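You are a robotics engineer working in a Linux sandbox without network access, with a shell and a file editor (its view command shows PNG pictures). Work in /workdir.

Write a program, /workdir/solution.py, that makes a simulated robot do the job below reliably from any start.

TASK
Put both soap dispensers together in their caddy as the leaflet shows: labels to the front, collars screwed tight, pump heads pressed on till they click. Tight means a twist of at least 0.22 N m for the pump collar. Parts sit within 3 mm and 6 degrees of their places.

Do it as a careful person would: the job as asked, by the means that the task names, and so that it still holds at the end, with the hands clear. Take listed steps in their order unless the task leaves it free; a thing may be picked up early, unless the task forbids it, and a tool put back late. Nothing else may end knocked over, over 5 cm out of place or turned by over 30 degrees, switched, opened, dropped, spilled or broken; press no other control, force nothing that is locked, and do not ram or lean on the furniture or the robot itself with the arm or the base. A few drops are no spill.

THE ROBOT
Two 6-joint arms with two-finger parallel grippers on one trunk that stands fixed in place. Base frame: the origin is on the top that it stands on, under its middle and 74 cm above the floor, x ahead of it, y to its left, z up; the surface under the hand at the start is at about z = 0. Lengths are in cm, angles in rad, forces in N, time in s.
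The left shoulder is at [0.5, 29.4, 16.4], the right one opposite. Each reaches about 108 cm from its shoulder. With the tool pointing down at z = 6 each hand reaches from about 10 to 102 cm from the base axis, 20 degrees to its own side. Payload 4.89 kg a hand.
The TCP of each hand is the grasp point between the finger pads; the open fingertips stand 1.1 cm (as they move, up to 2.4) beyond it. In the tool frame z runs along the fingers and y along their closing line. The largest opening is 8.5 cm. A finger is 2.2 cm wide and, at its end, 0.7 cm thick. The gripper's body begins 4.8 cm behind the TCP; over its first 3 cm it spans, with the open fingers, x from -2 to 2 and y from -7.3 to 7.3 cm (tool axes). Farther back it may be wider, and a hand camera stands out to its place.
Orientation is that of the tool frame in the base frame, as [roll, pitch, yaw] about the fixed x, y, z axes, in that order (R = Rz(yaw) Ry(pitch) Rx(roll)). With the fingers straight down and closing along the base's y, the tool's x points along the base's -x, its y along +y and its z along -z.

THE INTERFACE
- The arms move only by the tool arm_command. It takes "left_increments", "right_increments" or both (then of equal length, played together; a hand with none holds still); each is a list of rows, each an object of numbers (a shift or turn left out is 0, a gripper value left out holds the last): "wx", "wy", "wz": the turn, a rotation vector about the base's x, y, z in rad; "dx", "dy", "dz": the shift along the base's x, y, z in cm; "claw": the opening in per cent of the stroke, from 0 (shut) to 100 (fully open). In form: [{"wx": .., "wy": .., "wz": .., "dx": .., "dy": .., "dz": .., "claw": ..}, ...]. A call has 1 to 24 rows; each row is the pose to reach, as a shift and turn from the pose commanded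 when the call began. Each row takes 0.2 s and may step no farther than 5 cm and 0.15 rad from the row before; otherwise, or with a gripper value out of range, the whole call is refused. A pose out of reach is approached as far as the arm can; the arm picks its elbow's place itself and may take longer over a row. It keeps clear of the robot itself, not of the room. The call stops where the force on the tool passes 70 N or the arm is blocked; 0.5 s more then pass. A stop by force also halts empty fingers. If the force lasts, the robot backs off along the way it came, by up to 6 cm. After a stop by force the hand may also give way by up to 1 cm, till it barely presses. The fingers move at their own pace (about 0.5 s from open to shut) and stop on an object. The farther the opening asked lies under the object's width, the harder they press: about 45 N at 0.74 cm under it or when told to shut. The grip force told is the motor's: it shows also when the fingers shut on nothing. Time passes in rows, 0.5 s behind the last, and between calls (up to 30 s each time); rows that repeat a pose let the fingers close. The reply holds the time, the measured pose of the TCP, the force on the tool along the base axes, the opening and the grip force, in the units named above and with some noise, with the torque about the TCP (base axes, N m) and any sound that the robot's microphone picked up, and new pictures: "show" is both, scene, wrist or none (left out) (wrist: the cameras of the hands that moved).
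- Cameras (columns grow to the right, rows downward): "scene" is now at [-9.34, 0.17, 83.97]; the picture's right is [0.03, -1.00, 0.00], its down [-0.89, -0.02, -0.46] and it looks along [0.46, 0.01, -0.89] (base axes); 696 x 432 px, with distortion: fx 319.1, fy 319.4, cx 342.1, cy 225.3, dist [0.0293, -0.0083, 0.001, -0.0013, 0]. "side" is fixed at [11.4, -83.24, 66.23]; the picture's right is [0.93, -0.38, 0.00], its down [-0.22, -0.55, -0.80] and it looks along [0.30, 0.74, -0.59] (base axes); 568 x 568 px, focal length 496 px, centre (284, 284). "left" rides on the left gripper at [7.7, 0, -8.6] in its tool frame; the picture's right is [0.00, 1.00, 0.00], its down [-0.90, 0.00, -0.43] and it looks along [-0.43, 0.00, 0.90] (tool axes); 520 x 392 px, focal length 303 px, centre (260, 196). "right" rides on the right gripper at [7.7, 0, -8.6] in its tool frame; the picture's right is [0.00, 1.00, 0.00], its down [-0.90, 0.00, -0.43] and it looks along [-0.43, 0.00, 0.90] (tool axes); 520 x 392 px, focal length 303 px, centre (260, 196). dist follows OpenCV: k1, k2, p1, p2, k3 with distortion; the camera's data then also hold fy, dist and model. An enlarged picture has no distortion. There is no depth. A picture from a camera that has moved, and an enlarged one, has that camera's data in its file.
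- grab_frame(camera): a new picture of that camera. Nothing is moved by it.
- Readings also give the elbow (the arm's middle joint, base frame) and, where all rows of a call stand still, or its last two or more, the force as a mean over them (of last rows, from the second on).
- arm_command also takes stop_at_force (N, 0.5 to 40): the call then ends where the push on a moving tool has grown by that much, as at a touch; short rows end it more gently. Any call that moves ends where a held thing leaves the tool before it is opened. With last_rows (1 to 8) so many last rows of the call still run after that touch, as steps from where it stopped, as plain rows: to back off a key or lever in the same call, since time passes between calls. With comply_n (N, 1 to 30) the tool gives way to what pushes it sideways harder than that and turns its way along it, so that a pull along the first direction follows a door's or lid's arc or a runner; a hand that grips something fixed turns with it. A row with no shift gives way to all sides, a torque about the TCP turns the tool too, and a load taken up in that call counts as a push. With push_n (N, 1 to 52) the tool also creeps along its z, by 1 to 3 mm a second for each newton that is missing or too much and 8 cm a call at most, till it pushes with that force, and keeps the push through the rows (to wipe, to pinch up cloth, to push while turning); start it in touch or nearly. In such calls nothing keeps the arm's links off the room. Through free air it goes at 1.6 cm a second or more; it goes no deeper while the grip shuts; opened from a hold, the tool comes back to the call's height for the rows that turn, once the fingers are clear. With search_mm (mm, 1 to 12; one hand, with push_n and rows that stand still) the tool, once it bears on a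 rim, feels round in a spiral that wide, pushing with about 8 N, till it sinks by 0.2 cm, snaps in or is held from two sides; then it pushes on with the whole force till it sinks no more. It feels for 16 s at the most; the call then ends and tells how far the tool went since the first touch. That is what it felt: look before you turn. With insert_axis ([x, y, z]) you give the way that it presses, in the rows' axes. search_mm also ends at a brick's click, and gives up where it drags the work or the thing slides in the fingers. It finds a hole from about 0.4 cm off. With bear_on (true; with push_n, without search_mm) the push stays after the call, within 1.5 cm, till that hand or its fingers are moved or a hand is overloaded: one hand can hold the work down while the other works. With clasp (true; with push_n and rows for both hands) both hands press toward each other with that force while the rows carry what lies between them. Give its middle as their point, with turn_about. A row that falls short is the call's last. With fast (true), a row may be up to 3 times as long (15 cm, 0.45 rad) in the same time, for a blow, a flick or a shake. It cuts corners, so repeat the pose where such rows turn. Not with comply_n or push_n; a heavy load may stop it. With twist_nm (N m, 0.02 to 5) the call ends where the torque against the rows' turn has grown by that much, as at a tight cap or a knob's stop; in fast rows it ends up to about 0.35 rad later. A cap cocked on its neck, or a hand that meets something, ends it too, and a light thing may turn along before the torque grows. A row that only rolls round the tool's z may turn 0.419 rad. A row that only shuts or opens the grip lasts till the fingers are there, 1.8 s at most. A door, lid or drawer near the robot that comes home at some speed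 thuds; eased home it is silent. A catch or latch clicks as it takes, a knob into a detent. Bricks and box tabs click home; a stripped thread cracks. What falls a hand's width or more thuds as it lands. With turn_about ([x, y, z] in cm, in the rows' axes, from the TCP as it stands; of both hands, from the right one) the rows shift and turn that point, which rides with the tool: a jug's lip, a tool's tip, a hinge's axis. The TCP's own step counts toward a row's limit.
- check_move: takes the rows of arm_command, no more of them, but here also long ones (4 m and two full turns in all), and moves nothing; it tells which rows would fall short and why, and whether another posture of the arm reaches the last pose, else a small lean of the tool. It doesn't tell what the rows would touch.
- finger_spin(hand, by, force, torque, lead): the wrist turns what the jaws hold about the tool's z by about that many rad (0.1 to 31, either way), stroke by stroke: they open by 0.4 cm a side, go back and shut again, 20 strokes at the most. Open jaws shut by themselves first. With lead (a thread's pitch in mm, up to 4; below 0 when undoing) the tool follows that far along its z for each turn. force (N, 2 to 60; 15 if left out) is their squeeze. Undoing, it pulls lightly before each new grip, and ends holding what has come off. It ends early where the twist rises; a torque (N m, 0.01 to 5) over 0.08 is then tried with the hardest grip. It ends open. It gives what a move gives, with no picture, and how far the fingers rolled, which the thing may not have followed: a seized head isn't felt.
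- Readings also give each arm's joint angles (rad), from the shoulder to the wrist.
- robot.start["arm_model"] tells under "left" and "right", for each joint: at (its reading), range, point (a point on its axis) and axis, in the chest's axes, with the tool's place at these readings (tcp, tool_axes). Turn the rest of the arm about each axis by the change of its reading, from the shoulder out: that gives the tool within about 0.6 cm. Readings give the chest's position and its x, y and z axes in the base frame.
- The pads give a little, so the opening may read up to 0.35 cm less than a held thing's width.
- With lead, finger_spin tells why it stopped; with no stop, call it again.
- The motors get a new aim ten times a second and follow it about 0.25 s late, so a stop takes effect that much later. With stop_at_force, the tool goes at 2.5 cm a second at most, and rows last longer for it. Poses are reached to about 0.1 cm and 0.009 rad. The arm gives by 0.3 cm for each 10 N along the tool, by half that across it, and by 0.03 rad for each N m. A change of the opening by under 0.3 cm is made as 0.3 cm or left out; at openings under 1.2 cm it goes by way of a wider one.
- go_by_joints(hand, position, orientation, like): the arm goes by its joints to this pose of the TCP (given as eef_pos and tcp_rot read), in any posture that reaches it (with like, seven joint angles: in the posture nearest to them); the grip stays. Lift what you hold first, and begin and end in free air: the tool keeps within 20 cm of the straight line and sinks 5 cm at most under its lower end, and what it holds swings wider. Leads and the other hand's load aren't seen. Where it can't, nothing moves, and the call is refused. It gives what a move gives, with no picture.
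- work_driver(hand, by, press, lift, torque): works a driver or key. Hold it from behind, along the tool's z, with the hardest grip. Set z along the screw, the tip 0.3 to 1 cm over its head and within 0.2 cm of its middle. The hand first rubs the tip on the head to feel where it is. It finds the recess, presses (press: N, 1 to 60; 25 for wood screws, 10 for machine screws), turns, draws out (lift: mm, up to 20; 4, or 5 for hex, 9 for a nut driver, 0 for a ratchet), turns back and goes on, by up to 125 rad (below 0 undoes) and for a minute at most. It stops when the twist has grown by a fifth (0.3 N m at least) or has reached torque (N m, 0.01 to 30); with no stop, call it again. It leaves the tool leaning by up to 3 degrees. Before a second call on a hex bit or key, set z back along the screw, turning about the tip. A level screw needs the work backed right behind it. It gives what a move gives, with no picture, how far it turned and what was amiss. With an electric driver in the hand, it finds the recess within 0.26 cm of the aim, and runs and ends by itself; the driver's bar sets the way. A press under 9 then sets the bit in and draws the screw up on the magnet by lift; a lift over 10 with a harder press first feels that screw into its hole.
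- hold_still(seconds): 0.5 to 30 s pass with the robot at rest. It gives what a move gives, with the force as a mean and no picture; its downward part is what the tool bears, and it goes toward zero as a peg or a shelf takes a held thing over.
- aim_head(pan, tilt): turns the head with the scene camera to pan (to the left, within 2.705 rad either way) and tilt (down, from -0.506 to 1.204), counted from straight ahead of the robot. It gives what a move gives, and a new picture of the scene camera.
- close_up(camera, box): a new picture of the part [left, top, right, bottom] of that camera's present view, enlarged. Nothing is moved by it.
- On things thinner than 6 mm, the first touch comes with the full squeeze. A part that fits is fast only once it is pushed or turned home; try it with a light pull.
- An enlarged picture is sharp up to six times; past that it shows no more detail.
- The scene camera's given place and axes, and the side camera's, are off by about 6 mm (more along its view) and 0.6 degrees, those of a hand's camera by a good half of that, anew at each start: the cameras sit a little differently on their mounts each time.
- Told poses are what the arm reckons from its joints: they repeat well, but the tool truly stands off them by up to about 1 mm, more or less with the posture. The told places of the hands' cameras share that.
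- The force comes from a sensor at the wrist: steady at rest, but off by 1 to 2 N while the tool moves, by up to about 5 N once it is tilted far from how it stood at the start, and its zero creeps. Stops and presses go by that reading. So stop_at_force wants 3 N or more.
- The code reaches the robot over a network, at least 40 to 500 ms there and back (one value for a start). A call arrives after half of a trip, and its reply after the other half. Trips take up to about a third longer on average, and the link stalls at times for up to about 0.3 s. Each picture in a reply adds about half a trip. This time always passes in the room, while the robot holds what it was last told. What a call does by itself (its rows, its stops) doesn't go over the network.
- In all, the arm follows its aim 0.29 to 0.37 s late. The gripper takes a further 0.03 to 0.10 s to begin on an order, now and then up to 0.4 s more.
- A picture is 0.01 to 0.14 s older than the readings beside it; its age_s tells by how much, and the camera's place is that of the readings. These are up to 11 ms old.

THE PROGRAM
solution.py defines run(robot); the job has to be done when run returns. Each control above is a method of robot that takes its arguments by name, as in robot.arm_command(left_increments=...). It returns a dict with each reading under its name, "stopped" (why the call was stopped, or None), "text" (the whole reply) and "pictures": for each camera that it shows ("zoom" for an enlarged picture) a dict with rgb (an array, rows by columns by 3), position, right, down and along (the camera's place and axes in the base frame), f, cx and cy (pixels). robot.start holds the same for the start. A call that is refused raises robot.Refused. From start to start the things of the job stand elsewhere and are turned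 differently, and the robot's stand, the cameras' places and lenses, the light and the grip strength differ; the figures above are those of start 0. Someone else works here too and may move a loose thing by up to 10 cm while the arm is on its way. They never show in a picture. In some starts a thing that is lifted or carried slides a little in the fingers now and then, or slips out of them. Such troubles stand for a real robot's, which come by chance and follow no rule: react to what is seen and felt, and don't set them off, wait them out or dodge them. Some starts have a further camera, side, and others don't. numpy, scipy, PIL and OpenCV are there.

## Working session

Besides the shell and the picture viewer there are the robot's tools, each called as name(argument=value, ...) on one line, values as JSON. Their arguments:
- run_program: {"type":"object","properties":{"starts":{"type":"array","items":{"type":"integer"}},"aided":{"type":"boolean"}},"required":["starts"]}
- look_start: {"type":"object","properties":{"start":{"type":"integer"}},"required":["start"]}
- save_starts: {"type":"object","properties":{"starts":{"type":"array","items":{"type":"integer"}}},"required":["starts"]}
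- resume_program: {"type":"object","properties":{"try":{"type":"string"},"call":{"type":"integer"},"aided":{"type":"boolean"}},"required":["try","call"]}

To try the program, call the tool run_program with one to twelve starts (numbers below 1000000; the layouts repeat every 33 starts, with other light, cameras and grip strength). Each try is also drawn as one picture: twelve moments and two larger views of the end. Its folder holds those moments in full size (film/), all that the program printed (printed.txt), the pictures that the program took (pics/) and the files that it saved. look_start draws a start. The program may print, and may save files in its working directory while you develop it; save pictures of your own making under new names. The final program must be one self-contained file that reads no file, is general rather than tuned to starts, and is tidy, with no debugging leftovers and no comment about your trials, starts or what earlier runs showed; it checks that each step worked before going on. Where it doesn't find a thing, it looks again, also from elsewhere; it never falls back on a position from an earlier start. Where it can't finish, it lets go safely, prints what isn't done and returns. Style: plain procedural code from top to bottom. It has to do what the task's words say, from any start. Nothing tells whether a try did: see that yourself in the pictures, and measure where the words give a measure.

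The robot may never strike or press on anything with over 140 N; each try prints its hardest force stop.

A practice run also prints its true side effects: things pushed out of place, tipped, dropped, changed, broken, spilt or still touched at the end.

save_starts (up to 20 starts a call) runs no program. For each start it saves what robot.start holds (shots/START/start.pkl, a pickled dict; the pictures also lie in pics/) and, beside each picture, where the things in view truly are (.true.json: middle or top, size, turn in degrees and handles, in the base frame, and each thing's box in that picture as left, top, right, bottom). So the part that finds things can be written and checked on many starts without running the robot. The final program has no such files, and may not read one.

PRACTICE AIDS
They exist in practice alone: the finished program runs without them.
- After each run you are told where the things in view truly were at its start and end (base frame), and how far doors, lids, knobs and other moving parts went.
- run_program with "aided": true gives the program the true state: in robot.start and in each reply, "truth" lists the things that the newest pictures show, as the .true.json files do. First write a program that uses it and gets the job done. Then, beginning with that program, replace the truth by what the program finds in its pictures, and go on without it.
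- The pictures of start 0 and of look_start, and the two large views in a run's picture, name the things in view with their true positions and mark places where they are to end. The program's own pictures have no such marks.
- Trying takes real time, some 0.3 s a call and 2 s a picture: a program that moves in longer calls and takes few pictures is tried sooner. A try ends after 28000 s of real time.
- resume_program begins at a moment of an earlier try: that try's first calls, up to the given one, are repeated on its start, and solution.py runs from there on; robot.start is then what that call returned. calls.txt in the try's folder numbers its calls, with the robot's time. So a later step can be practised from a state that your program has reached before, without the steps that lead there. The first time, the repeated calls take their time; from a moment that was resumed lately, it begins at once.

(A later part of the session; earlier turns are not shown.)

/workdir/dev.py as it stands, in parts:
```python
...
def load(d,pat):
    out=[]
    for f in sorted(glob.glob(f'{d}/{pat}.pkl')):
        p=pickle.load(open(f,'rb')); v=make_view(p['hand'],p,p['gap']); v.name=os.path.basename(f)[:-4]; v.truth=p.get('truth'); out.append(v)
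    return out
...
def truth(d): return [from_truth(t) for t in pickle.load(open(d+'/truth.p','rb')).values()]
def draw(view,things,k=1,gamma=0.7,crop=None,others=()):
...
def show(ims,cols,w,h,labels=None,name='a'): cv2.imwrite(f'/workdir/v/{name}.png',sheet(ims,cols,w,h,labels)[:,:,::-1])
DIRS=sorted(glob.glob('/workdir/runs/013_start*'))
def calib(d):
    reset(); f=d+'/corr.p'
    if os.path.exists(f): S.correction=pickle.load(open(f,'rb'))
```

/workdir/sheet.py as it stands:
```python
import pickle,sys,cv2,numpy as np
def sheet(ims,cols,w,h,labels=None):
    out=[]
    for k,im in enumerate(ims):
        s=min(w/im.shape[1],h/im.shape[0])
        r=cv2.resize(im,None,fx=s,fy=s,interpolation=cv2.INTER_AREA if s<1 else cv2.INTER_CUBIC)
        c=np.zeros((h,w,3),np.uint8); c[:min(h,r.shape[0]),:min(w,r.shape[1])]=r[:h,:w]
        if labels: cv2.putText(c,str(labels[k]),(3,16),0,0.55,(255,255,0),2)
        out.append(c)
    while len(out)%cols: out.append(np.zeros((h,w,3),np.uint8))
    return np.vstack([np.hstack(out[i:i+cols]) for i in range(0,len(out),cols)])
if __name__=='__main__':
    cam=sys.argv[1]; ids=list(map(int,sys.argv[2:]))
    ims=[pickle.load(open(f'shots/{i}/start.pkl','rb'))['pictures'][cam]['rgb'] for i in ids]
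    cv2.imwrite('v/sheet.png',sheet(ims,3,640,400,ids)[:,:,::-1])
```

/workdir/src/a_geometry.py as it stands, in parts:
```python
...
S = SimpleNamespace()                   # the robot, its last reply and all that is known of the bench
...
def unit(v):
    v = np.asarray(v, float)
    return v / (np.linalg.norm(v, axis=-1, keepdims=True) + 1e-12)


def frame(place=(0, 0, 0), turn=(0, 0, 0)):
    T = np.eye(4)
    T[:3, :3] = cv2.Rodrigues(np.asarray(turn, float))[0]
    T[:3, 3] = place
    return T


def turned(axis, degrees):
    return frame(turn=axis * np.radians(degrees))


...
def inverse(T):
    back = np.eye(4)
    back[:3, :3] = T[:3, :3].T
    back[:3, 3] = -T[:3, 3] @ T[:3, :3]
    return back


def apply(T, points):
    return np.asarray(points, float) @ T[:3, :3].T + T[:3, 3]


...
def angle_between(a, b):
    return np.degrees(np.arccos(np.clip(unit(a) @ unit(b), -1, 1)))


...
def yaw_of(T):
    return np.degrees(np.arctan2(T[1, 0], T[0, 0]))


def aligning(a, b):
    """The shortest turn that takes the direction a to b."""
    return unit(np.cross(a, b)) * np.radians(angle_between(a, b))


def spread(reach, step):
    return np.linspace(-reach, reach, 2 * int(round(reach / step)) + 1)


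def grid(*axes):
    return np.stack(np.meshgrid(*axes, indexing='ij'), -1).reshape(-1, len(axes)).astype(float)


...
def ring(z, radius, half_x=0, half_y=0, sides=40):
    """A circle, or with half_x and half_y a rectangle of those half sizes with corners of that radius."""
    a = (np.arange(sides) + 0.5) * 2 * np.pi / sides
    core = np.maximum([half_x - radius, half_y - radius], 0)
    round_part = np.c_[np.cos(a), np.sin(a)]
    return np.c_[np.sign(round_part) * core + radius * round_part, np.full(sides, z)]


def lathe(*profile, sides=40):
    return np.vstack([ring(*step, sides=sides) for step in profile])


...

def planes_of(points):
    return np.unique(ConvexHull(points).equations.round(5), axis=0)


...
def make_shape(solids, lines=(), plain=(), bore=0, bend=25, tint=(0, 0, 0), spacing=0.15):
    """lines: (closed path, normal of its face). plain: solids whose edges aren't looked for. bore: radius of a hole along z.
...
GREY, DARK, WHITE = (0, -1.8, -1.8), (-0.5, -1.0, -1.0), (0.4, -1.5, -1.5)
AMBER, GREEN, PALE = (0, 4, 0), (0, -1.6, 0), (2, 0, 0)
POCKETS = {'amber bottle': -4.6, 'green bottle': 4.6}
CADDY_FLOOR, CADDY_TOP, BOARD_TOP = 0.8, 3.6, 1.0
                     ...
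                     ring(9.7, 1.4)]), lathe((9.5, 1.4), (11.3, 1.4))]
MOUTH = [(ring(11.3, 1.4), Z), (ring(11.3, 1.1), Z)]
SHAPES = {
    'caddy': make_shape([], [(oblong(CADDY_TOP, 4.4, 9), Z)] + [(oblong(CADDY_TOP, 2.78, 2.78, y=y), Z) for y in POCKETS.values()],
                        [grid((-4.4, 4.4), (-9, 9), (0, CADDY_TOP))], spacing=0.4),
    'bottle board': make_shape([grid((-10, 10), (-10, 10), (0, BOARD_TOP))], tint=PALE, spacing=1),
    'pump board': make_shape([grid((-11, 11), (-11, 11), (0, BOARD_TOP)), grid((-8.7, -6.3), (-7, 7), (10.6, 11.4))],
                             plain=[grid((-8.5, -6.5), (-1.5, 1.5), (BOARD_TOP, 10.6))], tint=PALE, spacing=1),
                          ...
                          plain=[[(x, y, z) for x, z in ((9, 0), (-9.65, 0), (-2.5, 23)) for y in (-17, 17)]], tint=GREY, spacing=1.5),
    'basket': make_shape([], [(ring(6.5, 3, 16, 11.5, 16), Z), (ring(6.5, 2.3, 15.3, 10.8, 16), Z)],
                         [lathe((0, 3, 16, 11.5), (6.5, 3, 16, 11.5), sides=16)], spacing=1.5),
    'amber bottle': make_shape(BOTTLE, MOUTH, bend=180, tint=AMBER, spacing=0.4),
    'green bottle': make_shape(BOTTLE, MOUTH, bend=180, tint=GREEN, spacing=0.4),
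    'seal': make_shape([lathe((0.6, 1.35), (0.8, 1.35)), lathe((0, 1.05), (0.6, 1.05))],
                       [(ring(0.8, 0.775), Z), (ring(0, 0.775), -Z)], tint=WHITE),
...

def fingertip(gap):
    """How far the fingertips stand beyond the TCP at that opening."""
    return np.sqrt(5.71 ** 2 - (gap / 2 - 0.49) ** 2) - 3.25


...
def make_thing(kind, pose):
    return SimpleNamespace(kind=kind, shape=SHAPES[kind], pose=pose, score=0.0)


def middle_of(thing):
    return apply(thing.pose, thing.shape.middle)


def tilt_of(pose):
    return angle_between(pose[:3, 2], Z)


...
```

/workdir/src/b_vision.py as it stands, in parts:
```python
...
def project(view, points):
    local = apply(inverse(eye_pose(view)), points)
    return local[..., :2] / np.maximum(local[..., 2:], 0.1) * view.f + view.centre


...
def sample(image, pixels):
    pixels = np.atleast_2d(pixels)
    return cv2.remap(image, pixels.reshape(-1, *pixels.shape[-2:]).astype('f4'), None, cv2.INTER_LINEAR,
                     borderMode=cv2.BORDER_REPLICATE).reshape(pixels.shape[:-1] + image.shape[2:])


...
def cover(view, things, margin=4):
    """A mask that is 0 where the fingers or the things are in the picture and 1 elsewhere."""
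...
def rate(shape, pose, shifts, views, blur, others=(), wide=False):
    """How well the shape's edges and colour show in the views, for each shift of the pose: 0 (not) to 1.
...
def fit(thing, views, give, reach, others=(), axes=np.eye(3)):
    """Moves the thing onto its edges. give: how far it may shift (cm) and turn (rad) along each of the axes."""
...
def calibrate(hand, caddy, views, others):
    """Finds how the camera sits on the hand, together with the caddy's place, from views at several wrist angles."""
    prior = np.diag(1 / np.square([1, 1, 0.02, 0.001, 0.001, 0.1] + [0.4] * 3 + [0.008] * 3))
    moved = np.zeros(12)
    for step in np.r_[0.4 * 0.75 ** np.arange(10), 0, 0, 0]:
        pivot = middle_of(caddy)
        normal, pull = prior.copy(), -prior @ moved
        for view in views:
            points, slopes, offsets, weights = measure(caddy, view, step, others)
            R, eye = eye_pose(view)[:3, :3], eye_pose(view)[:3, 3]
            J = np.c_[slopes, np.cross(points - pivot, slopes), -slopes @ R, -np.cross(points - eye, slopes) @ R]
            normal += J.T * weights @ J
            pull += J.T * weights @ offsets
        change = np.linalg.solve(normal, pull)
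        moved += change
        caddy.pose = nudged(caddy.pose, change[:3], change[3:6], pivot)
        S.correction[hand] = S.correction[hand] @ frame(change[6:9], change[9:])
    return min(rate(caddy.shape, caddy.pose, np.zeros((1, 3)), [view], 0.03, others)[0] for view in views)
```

```bash
cd /workdir && python - <<'EOF'
p='src/a_geometry.py'; s=open(p).read()
a=s.index("    'seal': make_shape("); b=s.index("}\n\n\ndef fingertip")
s=s[:a]+'''    'seal': make_shape([lathe((0.63, 1.39), (0.8, 1.39)), lathe((0, 1.05), (0.63, 1.05))],
                       bore_lines(0.8, 0.775, 0.07), bore=0.775, tint=WHITE),
    'insert': make_shape([*STEM, lathe((10, 1.29), (10.14, 1.29)), lathe((6.5, 0.225), (7.3, 0.675), (10, 0.675), sides=24),
                          lathe((0, 0.225), (6.5, 0.225), sides=16)], tint=WHITE),
    'collar': make_shape([lathe((0, 1.75), (2, 1.74))], [(ring(2, 0.425), Z), (ring(0, 1.45), -Z)], tint=AMBER),
    'sleeve': make_shape([lathe((0, 0.717), (0.04, 0.757), (1.16, 0.757), (1.2, 0.717))],
                         bore_lines(1.2, 0.42, 0.09), bore=0.42, tint=GREY, spacing=0.1),
    'head': make_shape([lathe((1.2, 1.3), (2, 1.3), (2.2, 1.1)), lathe((0, 0.75), (1.2, 0.75)),
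                        grid((1, 3.95), (-0.39, 0.39), (1.38, 1.93))], tint=DARK),
    'arm base': make_shape([], plain=[lathe((0, 7.6), (2, 7.6), sides=16), lathe((0, 6.1), (22.5, 6.1), sides=16)]),
    'mast': make_shape([], plain=[lathe((0, 6), (90, 6), sides=12)]),
'''+s[b:]
s=s.replace('''def planes_of(''','''def bore_lines(height, radius, chamfer):
    """The rims of a chamfered hole along z, as seen from above and from below."""
    inner = [ring(z, radius) for z in (chamfer, height - chamfer)]
    return ([(path, Z) for path in (ring(height, radius + chamfer), *inner)]
            + [(path, -Z) for path in (ring(0, radius + chamfer), *inner)])


def planes_of(''')
s=s.replace("MOUTH = [","STEM = [lathe((10.14, 0.385), (13.29, 0.385), (13.4, 0.285), sides=24)]\nMOUTH = [")
open(p,'w').write(s)
p='src/b_vision.py'; s=open(p).read()
s=s.replace("[0.4] * 3 + [0.008] * 3","[0.3, 0.3, 0.6] + [0.005] * 3")
open(p,'w').write(s)
EOF
cat > src/c_find.py <<'EOF'

# ---------------------------------------------------------------- finding things

FREE = (1, 1, 1, 0.3, 0.3, 0.3)
LEVEL = (1, 1, 0.003, 0.0005, 0.0005, 0.3)
FIXTURES = {'caddy': ((18, 48), (-25, 35), 50), 'pump board': ((22, 48), (-42, 12), 20), 'bottle board': ((22, 48), (10, 56), 25),
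            'leaflet': ((44, 70), (-20, 32), 20), 'basket': ((24, 48), (-70, -26), 12)}


def of_kind(*kinds):
    return [thing for thing in S.things if thing.kind in kinds]


def all_but(*things):
    return [other for other in S.things if not any(other is thing for thing in things)]


def depth_in(thing, points):
    """The points' distances from the thing, at the least; below 0 inside it."""
    local = apply(inverse(thing.pose), points)
    return np.min([(local @ planes[:, :3].T + planes[:, 3]).max(1) for planes in thing.shape.planes], axis=0)


def ground_under(place):
    """The height of what a thing at that place would lie on."""
    for kinds, top in ((['caddy'], CADDY_TOP), (['bottle board', 'pump board'], BOARD_TOP)):
        if any(depth_in(thing, [(*place[:2], top - 0.5)])[0] < 0 for thing in of_kind(*kinds)):
            return top
    return 0.0


def resting(shape, turn, place, ground):
    """The pose with that turn, its middle over the place and its lowest point on the ground."""
    pose = turn.copy()
    pose[:3, 3] = 0
    pose[:3, 3] = np.r_[(place - apply(pose, shape.middle))[:2], ground - apply(pose, shape.corners)[:, 2].min()]
    return pose


def find_fixture(kind, views):
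    """Searches the bench for a piece of furniture that faces the robot."""
    shape, (x_range, y_range, yaw_reach) = SHAPES[kind], FIXTURES[kind]
    centre = np.array([np.mean(x_range), np.mean(y_range), 0])
    shifts = grid(np.arange(*x_range), np.arange(*y_range), [0]) - centre
    found = []
    for yaw in 180 + spread(yaw_reach, 70 / shape.radius):
        pose = frame(centre) @ turned(Z, yaw)
        scores = rate(shape, pose, shifts, views, 0.6, wide=True)
        found.append((scores.max(), frame(shifts[scores.argmax()]) @ pose))
    things = [make_thing(kind, pose) for _, pose in sorted(found, key=lambda entry: -entry[0])[:3]]
    return max(things, key=lambda thing: fit(thing, views, LEVEL, 0.8, S.things))


def blobs(kind, views, count):
    """The places where the kind's colour stands out most from its surroundings."""
    shape, step = SHAPES[kind], 0.3
    xs, ys = np.arange(2, 72, step), np.arange(-62, 74, step)
    size, heights = (2.0, (2.7, 5.7)) if kind in POCKETS else (min(0.45 * shape.radius, 0.8), (1.0, 2.0))
    masks = [cover(view, [thing for thing in S.things if 'board' not in thing.kind]) for view in views]
    found = []
    for z in heights:
        cells = grid(xs, ys, [z]).reshape(len(xs), len(ys), 3)
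        total = weight = 0
        for view, mask in zip(views, masks):
            pixels = project(view, cells)
            seen = sample(mask, pixels)
            value = sample(view.colour @ shape.tint, pixels) * seen
            near, far = ([cv2.GaussianBlur(image, (0, 0), k * size / step) + 1e-6 for image in (value, seen)] for k in (1, 2.5))
            share = near[1] * seen
            total, weight = total + share * (near[0] / near[1] - far[0] / far[1]), weight + share
        response = total / (weight + 0.3)
        peaks = (response == cv2.dilate(response, np.ones((int(3 * size / step) | 1,) * 2))) & (response > 0.04)
        found += zip(response[peaks], cells[peaks])
    places = []
    for _, place in sorted(found, key=lambda entry: -entry[0]):
        if all(np.hypot(*(place - other)[:2]) > 2 * size for other in places):
            places.append(place)
    return places[:count]


def attitudes(kind, tilts):
    """Turns in which a thing of that kind may lie, at those tilts."""
    spins = range(0, 90, 15) if kind in POCKETS else range(0, 360, 15) if kind == 'head' else [0]
    rolls = (0, 45) if kind in POCKETS else (0, 90, 180, 270) if kind == 'head' else [0]
    for tilt in tilts:
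        if tilt in (0, 180):
            yield from (turned(Z, spin) @ turned(Y, tilt) for spin in spins)
        else:
            headings = range(0, 360, 30 if tilt < 50 else 10 if kind == 'insert' else 20)
            yield from (turned(Z, heading) @ turned(Y, tilt) @ turned(Z, roll) for heading in headings for roll in rolls)


def settle(thing, views, reach, others):
    """Fits the thing freely; where it comes out close to lying flat on the ground, it is held to that."""
    free = make_thing(thing.kind, thing.pose)
    fit(free, views, FREE, reach, others)
    downs = [-Z, Z] + ([X, -X, Y, -Y] if thing.kind in POCKETS else [])
    down = min((free.pose[:3, :3] @ d for d in downs), key=lambda d: d[2])
    if thing.kind in ('collar', 'sleeve') and abs(tilt_of(free.pose) - 90) < 25:
        down = unit(np.cross(np.cross(Z, free.pose[:3, 2]), free.pose[:3, 2])) * -1
        down *= -np.sign(down[2])
    thing.pose, thing.score, thing.level = free.pose, free.score, False
    if angle_between(down, -Z) < (6 if thing.kind in POCKETS else 25):
        middle = middle_of(free)
        for ground in {ground_under(middle + 0.4 * d) for d in (X, -X, Y, -Y)}:
            flat = make_thing(thing.kind, resting(thing.shape, frame(turn=aligning(down, -Z)) @ free.pose, middle, ground))
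            if fit(flat, views, LEVEL, reach, others) > thing.score - (0 if thing.level else 0.04):
                thing.pose, thing.score, thing.level = flat.pose, flat.score, True
    return thing.score


def identify(kind, place, views, tilts, reach, others):
    """The pose near the place that suits the views best."""
    shape = SHAPES[kind]
    step = min(0.7, 0.2 * shape.radius)
    shifts = grid(spread(reach, step), spread(reach, step), [0])
    found = []
    for turn in attitudes(kind, tilts):
        pose = resting(shape, turn, place, ground_under(place))
        scores = rate(shape, pose, shifts, views, 0.5 * step, others)
        found.append((scores.max(), frame(shifts[scores.argmax()]) @ pose))
    things = [make_thing(kind, pose) for _, pose in sorted(found, key=lambda entry: -entry[0])[:5 if len(found) > 30 else 1]]
    return max(things, key=lambda thing: settle(thing, views, 0.7 * step, others))

EOF
cat > t_fix.py <<'EOF'
from dev import *
ims=[]
for d in DIRS:
    calib(d); T=[t for t in truth(d) if t]; V=load(d,'s_*_[012]'); line=d[-3:]
    for k in FIXTURES:
        t0=time.time(); t=find_fixture(k,V); S.things.append(t); g=[x for x in T if x.kind==k]
        line+=' | %s %.2f '%(k[:4],t.score)+('%.1f %.1f %.0f'%(*(t.pose[:2,3]-g[0].pose[:2,3]),(yaw_of(t.pose)-yaw_of(g[0].pose)+180)%360-180) if g else 'none')+' %.1fs'%(time.time()-t0)
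    print(line,flush=True); pickle.dump([(t.kind,t.pose) for t in S.things],open(d+'/fix.p','wb'))
    if d[-3:] in('133','139'): ims+=[draw(V[2],S.things,2),draw(V[4],S.things,2)]
show(ims,2,960,724)
EOF
python t_fix.py
```

```text
132 | cadd 0.41 -0.1 -0.0 -0 3.6s | pump 0.47 -0.1 0.1 -0 3.3s | bott 0.67 -0.1 -0.2 -0 3.1s | leaf 0.37 0.0 0.1 -0 4.7s | bask 0.15 3.0 26.6 -11 1.7s
133 | cadd 0.61 0.0 -0.1 0 3.7s | pump 0.47 -0.0 -0.1 0 3.4s | bott 0.64 -0.0 -0.1 0 3.0s | leaf 0.41 0.1 0.0 1 4.5s | bask 0.28 -0.0 0.2 -2 1.4s
134 | cadd 0.50 -0.0 -0.2 0 3.5s | pump 0.45 -0.1 -0.1 0 3.1s | bott 0.70 -0.0 -0.3 -0 2.7s | leaf 0.43 0.2 -0.1 0 4.2s | bask 0.26 0.1 0.3 -2 1.4s
135 | cadd 0.65 0.0 0.1 -0 3.5s | pump 0.51 -0.0 0.0 -1 3.2s | bott 0.72 -0.1 0.2 0 2.9s | leaf 0.45 -0.0 0.3 -0 4.3s | bask 0.31 -0.1 -0.0 -0 1.5s
136 | cadd 0.57 0.0 0.1 0 3.5s | pump 0.50 0.0 0.1 0 3.3s | bott 0.64 -0.1 0.2 0 2.8s | leaf 0.44 0.1 0.1 0 4.0s | bask 0.18 -1.8 4.4 1 1.4s
137 | cadd 0.61 -0.0 -0.1 1 3.3s | pump 0.52 -0.0 -0.1 0 3.3s | bott 0.65 -0.0 -0.1 0 2.8s | leaf 0.44 0.1 -0.1 0 4.2s | bask 0.31 -0.6 0.1 -0 1.3s
138 | cadd 0.61 0.0 0.0 -0 3.4s | pump 0.54 0.0 0.0 0 3.0s | bott 0.62 -0.1 -0.0 0 2.6s | leaf 0.48 0.1 0.2 0 4.1s | bask 0.29 0.0 -0.2 1 1.5s
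139 | cadd 0.59 -0.2 -0.1 0 3.1s | pump 0.55 -0.1 0.0 0 2.9s | bott 0.67 -0.2 -0.1 0 2.6s | leaf 0.50 -0.1 0.0 0 4.5s | bask 0.27 0.1 0.3 -0 1.2s
140 | cadd 0.61 -0.0 -0.1 -0 3.5s | pump 0.53 -0.0 -0.1 -0 3.0s | bott 0.74 -0.1 -0.1 -0 2.8s | leaf 0.44 0.1 -0.2 0 4.1s | bask 0.27 -0.0 -0.2 1 1.3s
141 | cadd 0.65 0.1 0.1 -1 3.4s | pump 0.56 -0.0 0.0 -0 2.9s | bott 0.75 -0.0 0.1 0 2.6s | leaf 0.42 0.1 -0.1 0 3.8s | bask 0.12 2.9 25.3 -5 1.5s
142 | cadd 0.61 0.1 -0.1 0 3.1s | pump 0.42 0.1 -0.0 0 2.6s | bott 0.74 0.0 -0.1 0 2.4s | leaf 0.43 0.1 0.0 0 3.4s | bask 0.26 0.2 5.8 -0 1.2s
143 | cadd 0.66 0.0 -0.2 0 2.1s | pump 0.51 0.0 -0.2 0 2.1s | bott 0.60 -0.1 -0.2 0 1.6s | leaf 0.40 0.0 -0.1 0 3.5s | bask 0.26 -0.1 0.2 -2 1.3s
```

View /workdir/v/a.png

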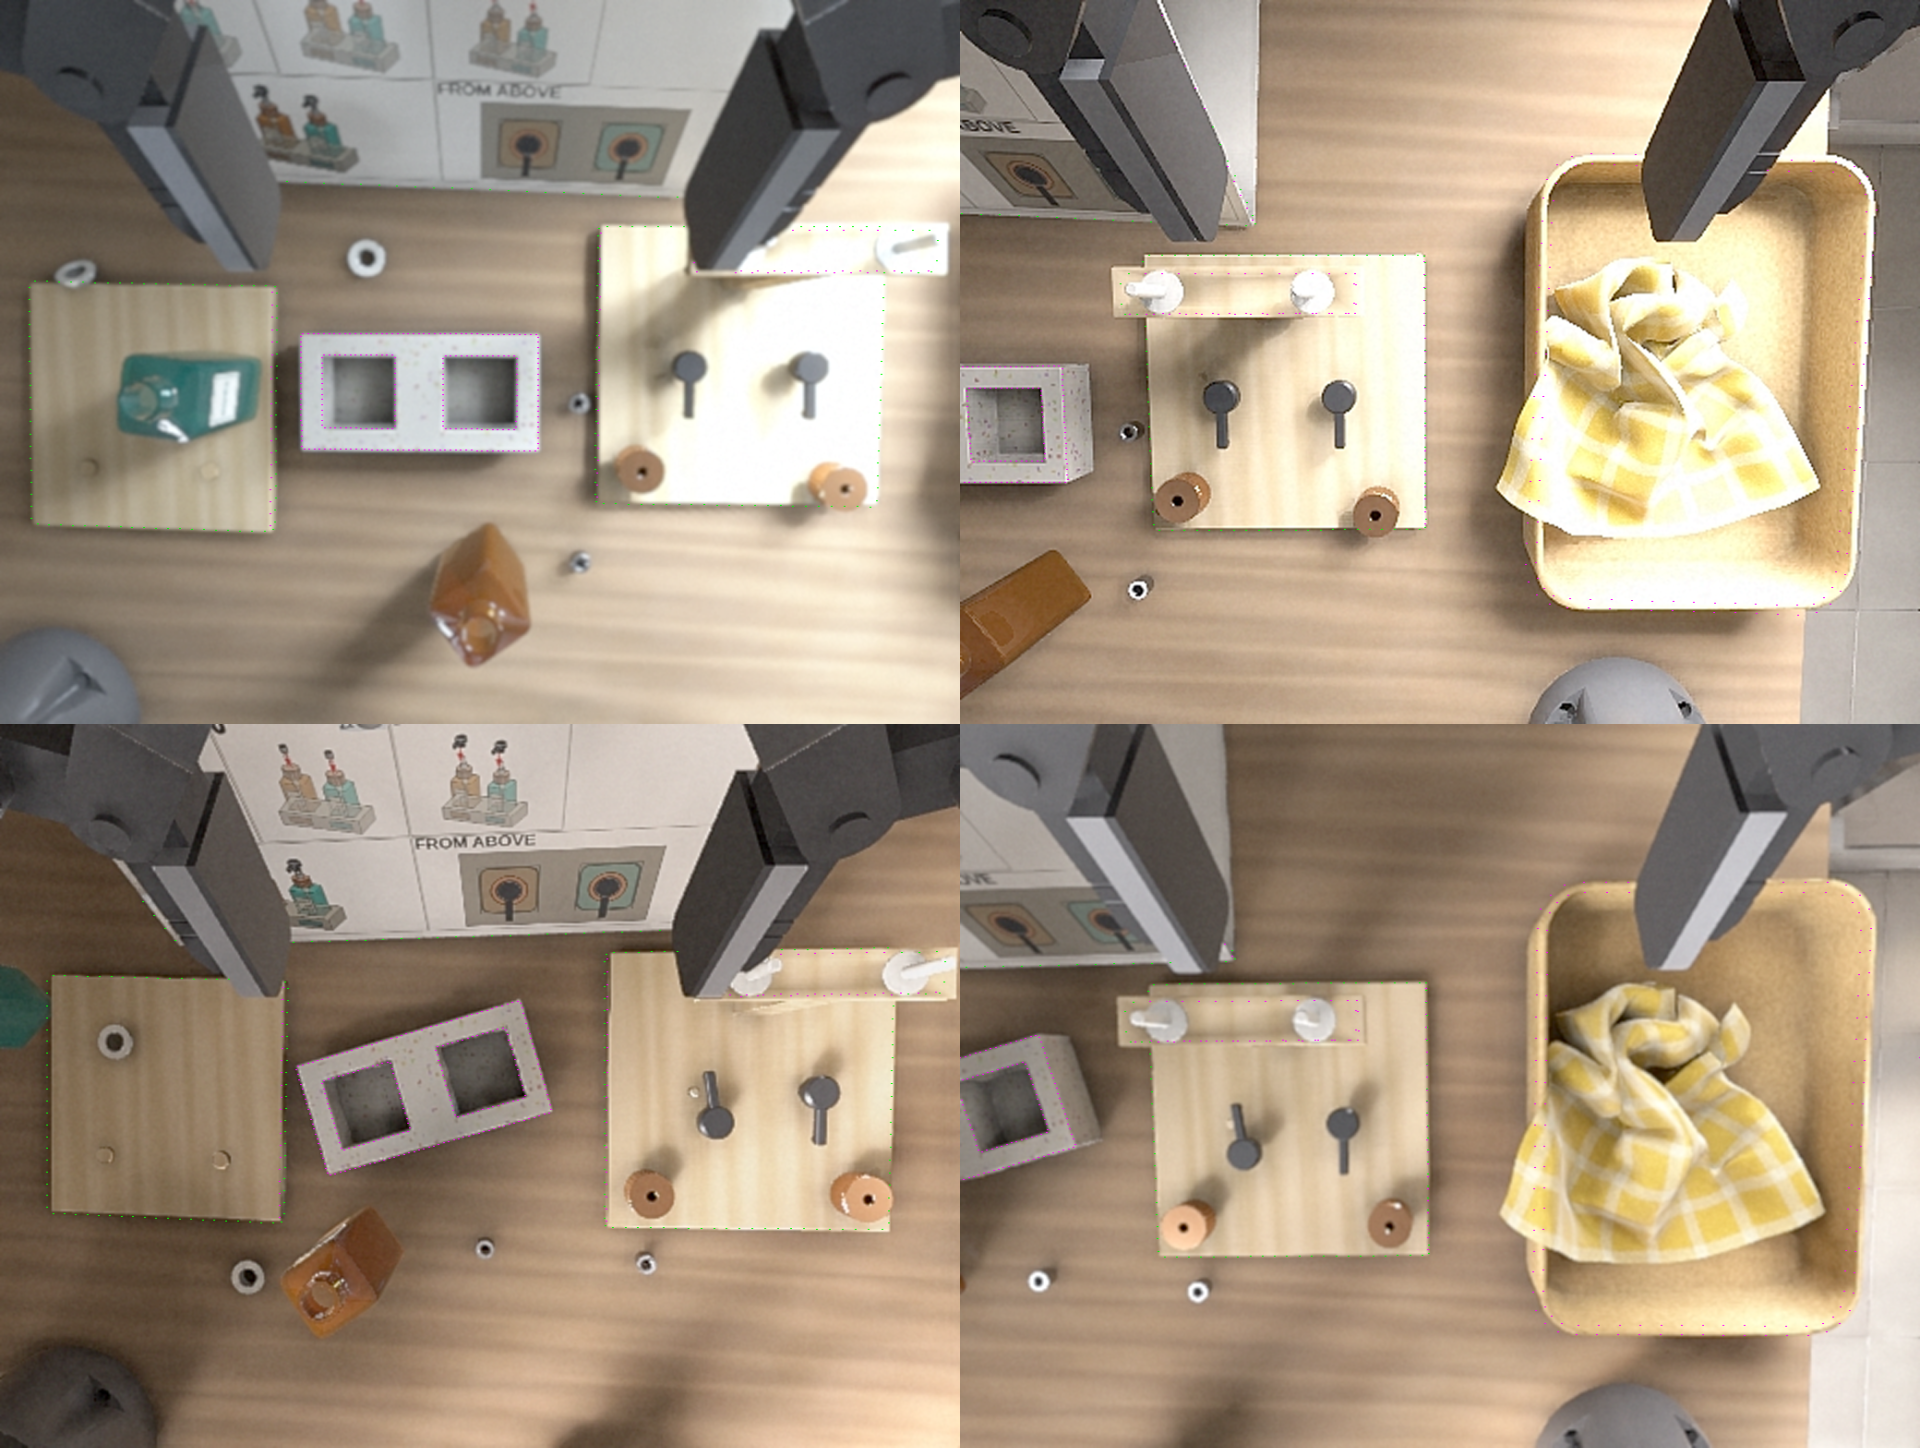

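```bash
cd /workdir && python - <<'EOF'
p='src/a_geometry.py'; s=open(p).read()
a=s.index("    'basket': make_shape("); b=s.index("    'amber bottle': make_shape")
s=s[:a]+'''    'basket': make_shape([lathe((0, 3.5, 15, 10.5), (6.5, 4, 16, 11.5), sides=16)], tint=(0.8, 0, 1.2), spacing=1.5),
'''+s[b:]
s=s.replace("grid((-8.7, -6.3), (-7, 7), (10.6, 11.4))","grid((-8.95, -6.05), (-7.1, 7.1), (10.6, 11.4))")
open(p,'w').write(s)
p='src/c_find.py'; s=open(p).read()
s=s.replace('''    shifts = grid(np.arange(*x_range), np.arange(*y_range), [0]) - centre
''','''    places = grid(np.arange(*x_range), np.arange(*y_range), [0])
    for other in S.things:
        places = places[depth_in(other, places + 0.5 * Z) > np.abs(shape.corners[:, :2]).max(0).min() - 3]
    shifts = places - centre
''')
s+='''
LEANS = {'amber bottle': (0, 18, 40, 62, 90), 'green bottle': (0, 18, 40, 62, 90), 'seal': (0, 45, 135, 180),
         'collar': (0, 30, 90, 180), 'sleeve': (0, 90), 'head': (0, 90, 180), 'insert': (90,)}
GOOD_ENOUGH = 0.3


def find_parts(kind, views, count, tilts):
    """Up to that many parts of the kind that aren't known yet, the clearest first."""
    found = [identify(kind, place, views, tilts, 3.0 if kind in POCKETS else 0.35 * SHAPES[kind].radius + 0.3, S.things)
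             for place in blobs(kind, views, 2 if kind in POCKETS else 8)]
    return sorted(found, key=lambda thing: -thing.score)
'''
open(p,'w').write(s)
p='dev.py'; s=open(p).read()
s+='''
def fixtures(d):
    S.things=[make_thing(k,T) for k,T in pickle.load(open(d+'/fix.p','rb'))]+[make_thing('arm base',frame((6,y,0))) for y in (42,-42)]+[make_thing('mast',frame((1,0,0)))]
def err(t,T):
    g=min((x for x in T if x and (x.kind==t.kind or 1)),key=lambda x:np.linalg.norm(x.centre-middle_of(t))); return g,middle_of(t)-g.centre
'''
open(p,'w').write(s)
EOF
python t_fix.py | awk -F'|' '{print $1,$3,$6}' > o1.txt &
cat > t_bot.py <<'EOF'
from dev import *
ims=[]
for d in DIRS:
    calib(d); fixtures(d); T=truth(d); V=load(d,'s_*_[012]')
    for k in ('green bottle','amber bottle'):
        t0=time.time(); F=find_parts(k,V,1,LEANS[k]); t=F[0]; g=[x for x in T if x and x.kind==k][0]; S.things.append(t); t1=time.time()-t0
        i=[j for j,x in enumerate(T) if x is g][0]; W=load(d,f'c_bottle_{i}_*'); u=make_thing(k,t.pose); settle(u,W,.4,all_but(t))
        print(d[-3:],k[:5],['%.2f'%x.score for x in F],middle_of(t)-g.centre,'tilt %.0f/%d'%(tilt_of(t.pose),g.tilt),t.level,'| close %.2f'%u.score,middle_of(u)-g.centre,'%.1f'%tilt_of(u.pose),'%.0f'%((yaw_of(u.pose)-yaw_of(g.pose)+45)%90-45),'%.1fs'%t1,flush=True)
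        t.pose=u.pose
        if d[-3:] in ('132','137','140','141'): ims+=[draw(w,[u],1,crop=(middle_of(u),15)) for w in W]
    pickle.dump([(t.kind,t.pose) for t in S.things[-2:]],open(d+'/bot.p','wb'))
show(ims,4,480,480)
EOF
wait; cat o1.txt; python t_bot.py
```

```text
132   pump 0.54 -0.1 0.1 0 1.5s   bask 0.14 -1.2 1.5 -13 1.0s
133   pump 0.56 0.1 -0.1 0 2.0s   bask 0.36 -0.0 0.1 -2 2.2s
134   pump 0.52 0.1 -0.1 0 2.4s   bask 0.38 0.2 0.1 -0 1.9s
135   pump 0.58 0.0 0.0 -0 2.9s   bask 0.33 -0.2 0.5 -2 2.0s
136   pump 0.59 0.0 0.0 0 2.1s   bask 0.20 -0.1 1.2 -3 1.4s
137   pump 0.58 0.0 -0.1 0 2.5s   bask 0.42 0.1 0.5 -0 1.8s
138   pump 0.56 -0.0 -0.0 0 2.8s   bask 0.38 -0.0 0.2 -1 1.9s
139   pump 0.58 -0.1 -0.0 0 2.5s   bask 0.32 0.1 0.3 0 1.6s
140   pump 0.61 0.0 -0.1 -0 2.2s   bask 0.33 -0.2 0.1 -2 1.5s
141   pump 0.60 0.0 0.0 -0 1.8s   bask 0.19 -0.0 2.3 -0 1.4s
142   pump 0.49 0.1 -0.0 0 1.4s   bask 0.14 -0.3 2.7 -12 1.2s
143   pump 0.57 0.1 -0.2 0 2.8s   bask 0.40 -0.0 -0.0 -0 1.9s
132 green ['0.44', '0.18'] [ 0.045 -0.147 -0.172] tilt 12/12 False | close 0.34 [ 0.111 -0.205  0.571] 11.6 -4 11.8s
132 amber ['0.39', '0.15'] [-0.313 -0.089  0.074] tilt 57/56 False | close 0.46 [-0.142 -0.08  -0.042] 55.6 -4 13.5s
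133 green ['0.39', '0.12'] [-0.119 -0.016 -0.05 ] tilt 0/0 True | close 0.37 [-0.051 -0.084 -0.05 ] 0.0 2 18.7s
133 amber ['0.52', '0.17'] [-0.002 -0.115 -0.05 ] tilt 0/0 True | close 0.51 [-0.03  -0.047 -0.05 ] 0.0 1 18.7s
134 green ['0.43', '0.13'] [-0.088 -0.111 -0.05 ] tilt 0/0 True | close 0.49 [-0.014 -0.116 -0.05 ] 0.0 0 14.5s
134 amber ['0.42', '0.17'] [-0.15   0.002 -0.281] tilt 12/13 False | close 0.39 [-0.035 -0.116  0.003] 13.0 1 11.9s
135 green ['0.49', '0.14'] [-0.182  0.272 -0.05 ] tilt 0/0 True | close 0.48 [-0.095  0.166 -0.05 ] 0.0 0 15.6s
135 amber ['0.44', '0.12'] [-0.094  0.153 -0.05 ] tilt 0/0 True | close 0.43 [-0.127  0.159 -0.05 ] 0.0 0 15.1s
136 green ['0.36', '0.12'] [-0.101  0.297 -0.05 ] tilt 0/0 True | close 0.43 [-0.047  0.204 -0.05 ] 0.0 -0 15.3s
136 amber ['0.40', '0.10'] [-0.028  0.072 -0.05 ] tilt 0/0 True | close 0.42 [ 0.034  0.132 -0.05 ] 0.0 2 15.4s
137 green ['0.45', '0.13'] [-0.001 -0.08   0.135] tilt 11/11 False | close 0.54 [-0.091 -0.051  0.032] 11.2 0 13.3s
137 amber ['0.34', '0.13'] [ 0.668 -1.22   1.514] tilt 64/90 False | close 0.15 [ 0.502 -1.138  1.433] 62.3 14 13.2s
138 green ['0.29', '0.13'] [-1.717  4.766 -4.481] tilt 100/0 False | close 0.05 [-1.838  4.537 -4.68 ] 94.9 14 13.1s
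138 amber ['0.30', '0.12'] [ 0.071 -0.026 -0.05 ] tilt 0/0 True | close 0.36 [ 0.07   0.106 -0.05 ] 0.0 -0 18.3s
139 green ['0.41', '0.10'] [-0.155 -0.128 -0.05 ] tilt 0/0 True | close 0.48 [-0.125  0.038 -0.05 ] 0.0 -1 13.6s
139 amber ['0.37', '0.16'] [-0.191  0.037 -0.05 ] tilt 0/0 True | close 0.50 [-0.097  0.042 -0.05 ] 0.0 -0 19.5s
140 green ['0.49', '0.11'] [-0.032 -0.015 -0.05 ] tilt 0/0 True | close 0.48 [-0.    0.   -0.05] 0.0 1 14.1s
140 amber ['0.52', '0.12'] [-0.069  0.016 -0.014] tilt 90/90 True | close 0.43 [-0.121  0.017 -0.015] 90.0 34 14.9s
141 green ['0.36', '0.17'] [ 0.037  0.115 -0.05 ] tilt 0/0 True | close 0.39 [ 0.076  0.144 -0.05 ] 0.0 1 16.2s
141 amber ['0.48', '0.15'] [ 0.192  0.158 -0.014] tilt 90/90 True | close 0.52 [ 0.123  0.128 -0.014] 90.0 31 13.7s
142 green ['0.44', '0.14'] [-0.01  -0.083 -0.05 ] tilt 0/0 True | close 0.45 [-0.021 -0.075 -0.05 ] 0.0 -1 13.6s
142 amber ['0.52', '0.12'] [ 0.189 -0.107  0.286] tilt 0/0 False | close 0.56 [-0.024 -0.067 -0.05 ] 0.0 1 15.0s
143 green ['0.55', '0.14'] [-0.102 -0.18  -0.05 ] tilt 0/0 True | close 0.47 [-0.041 -0.015 -0.05 ] 0.0 -0 13.3s
143 amber ['0.39', '0.16'] [-0.104  0.016 -0.215] tilt 19/18 False | close 0.42 [-0.015 -0.028 -0.128] 18.0 2 11.8s
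```

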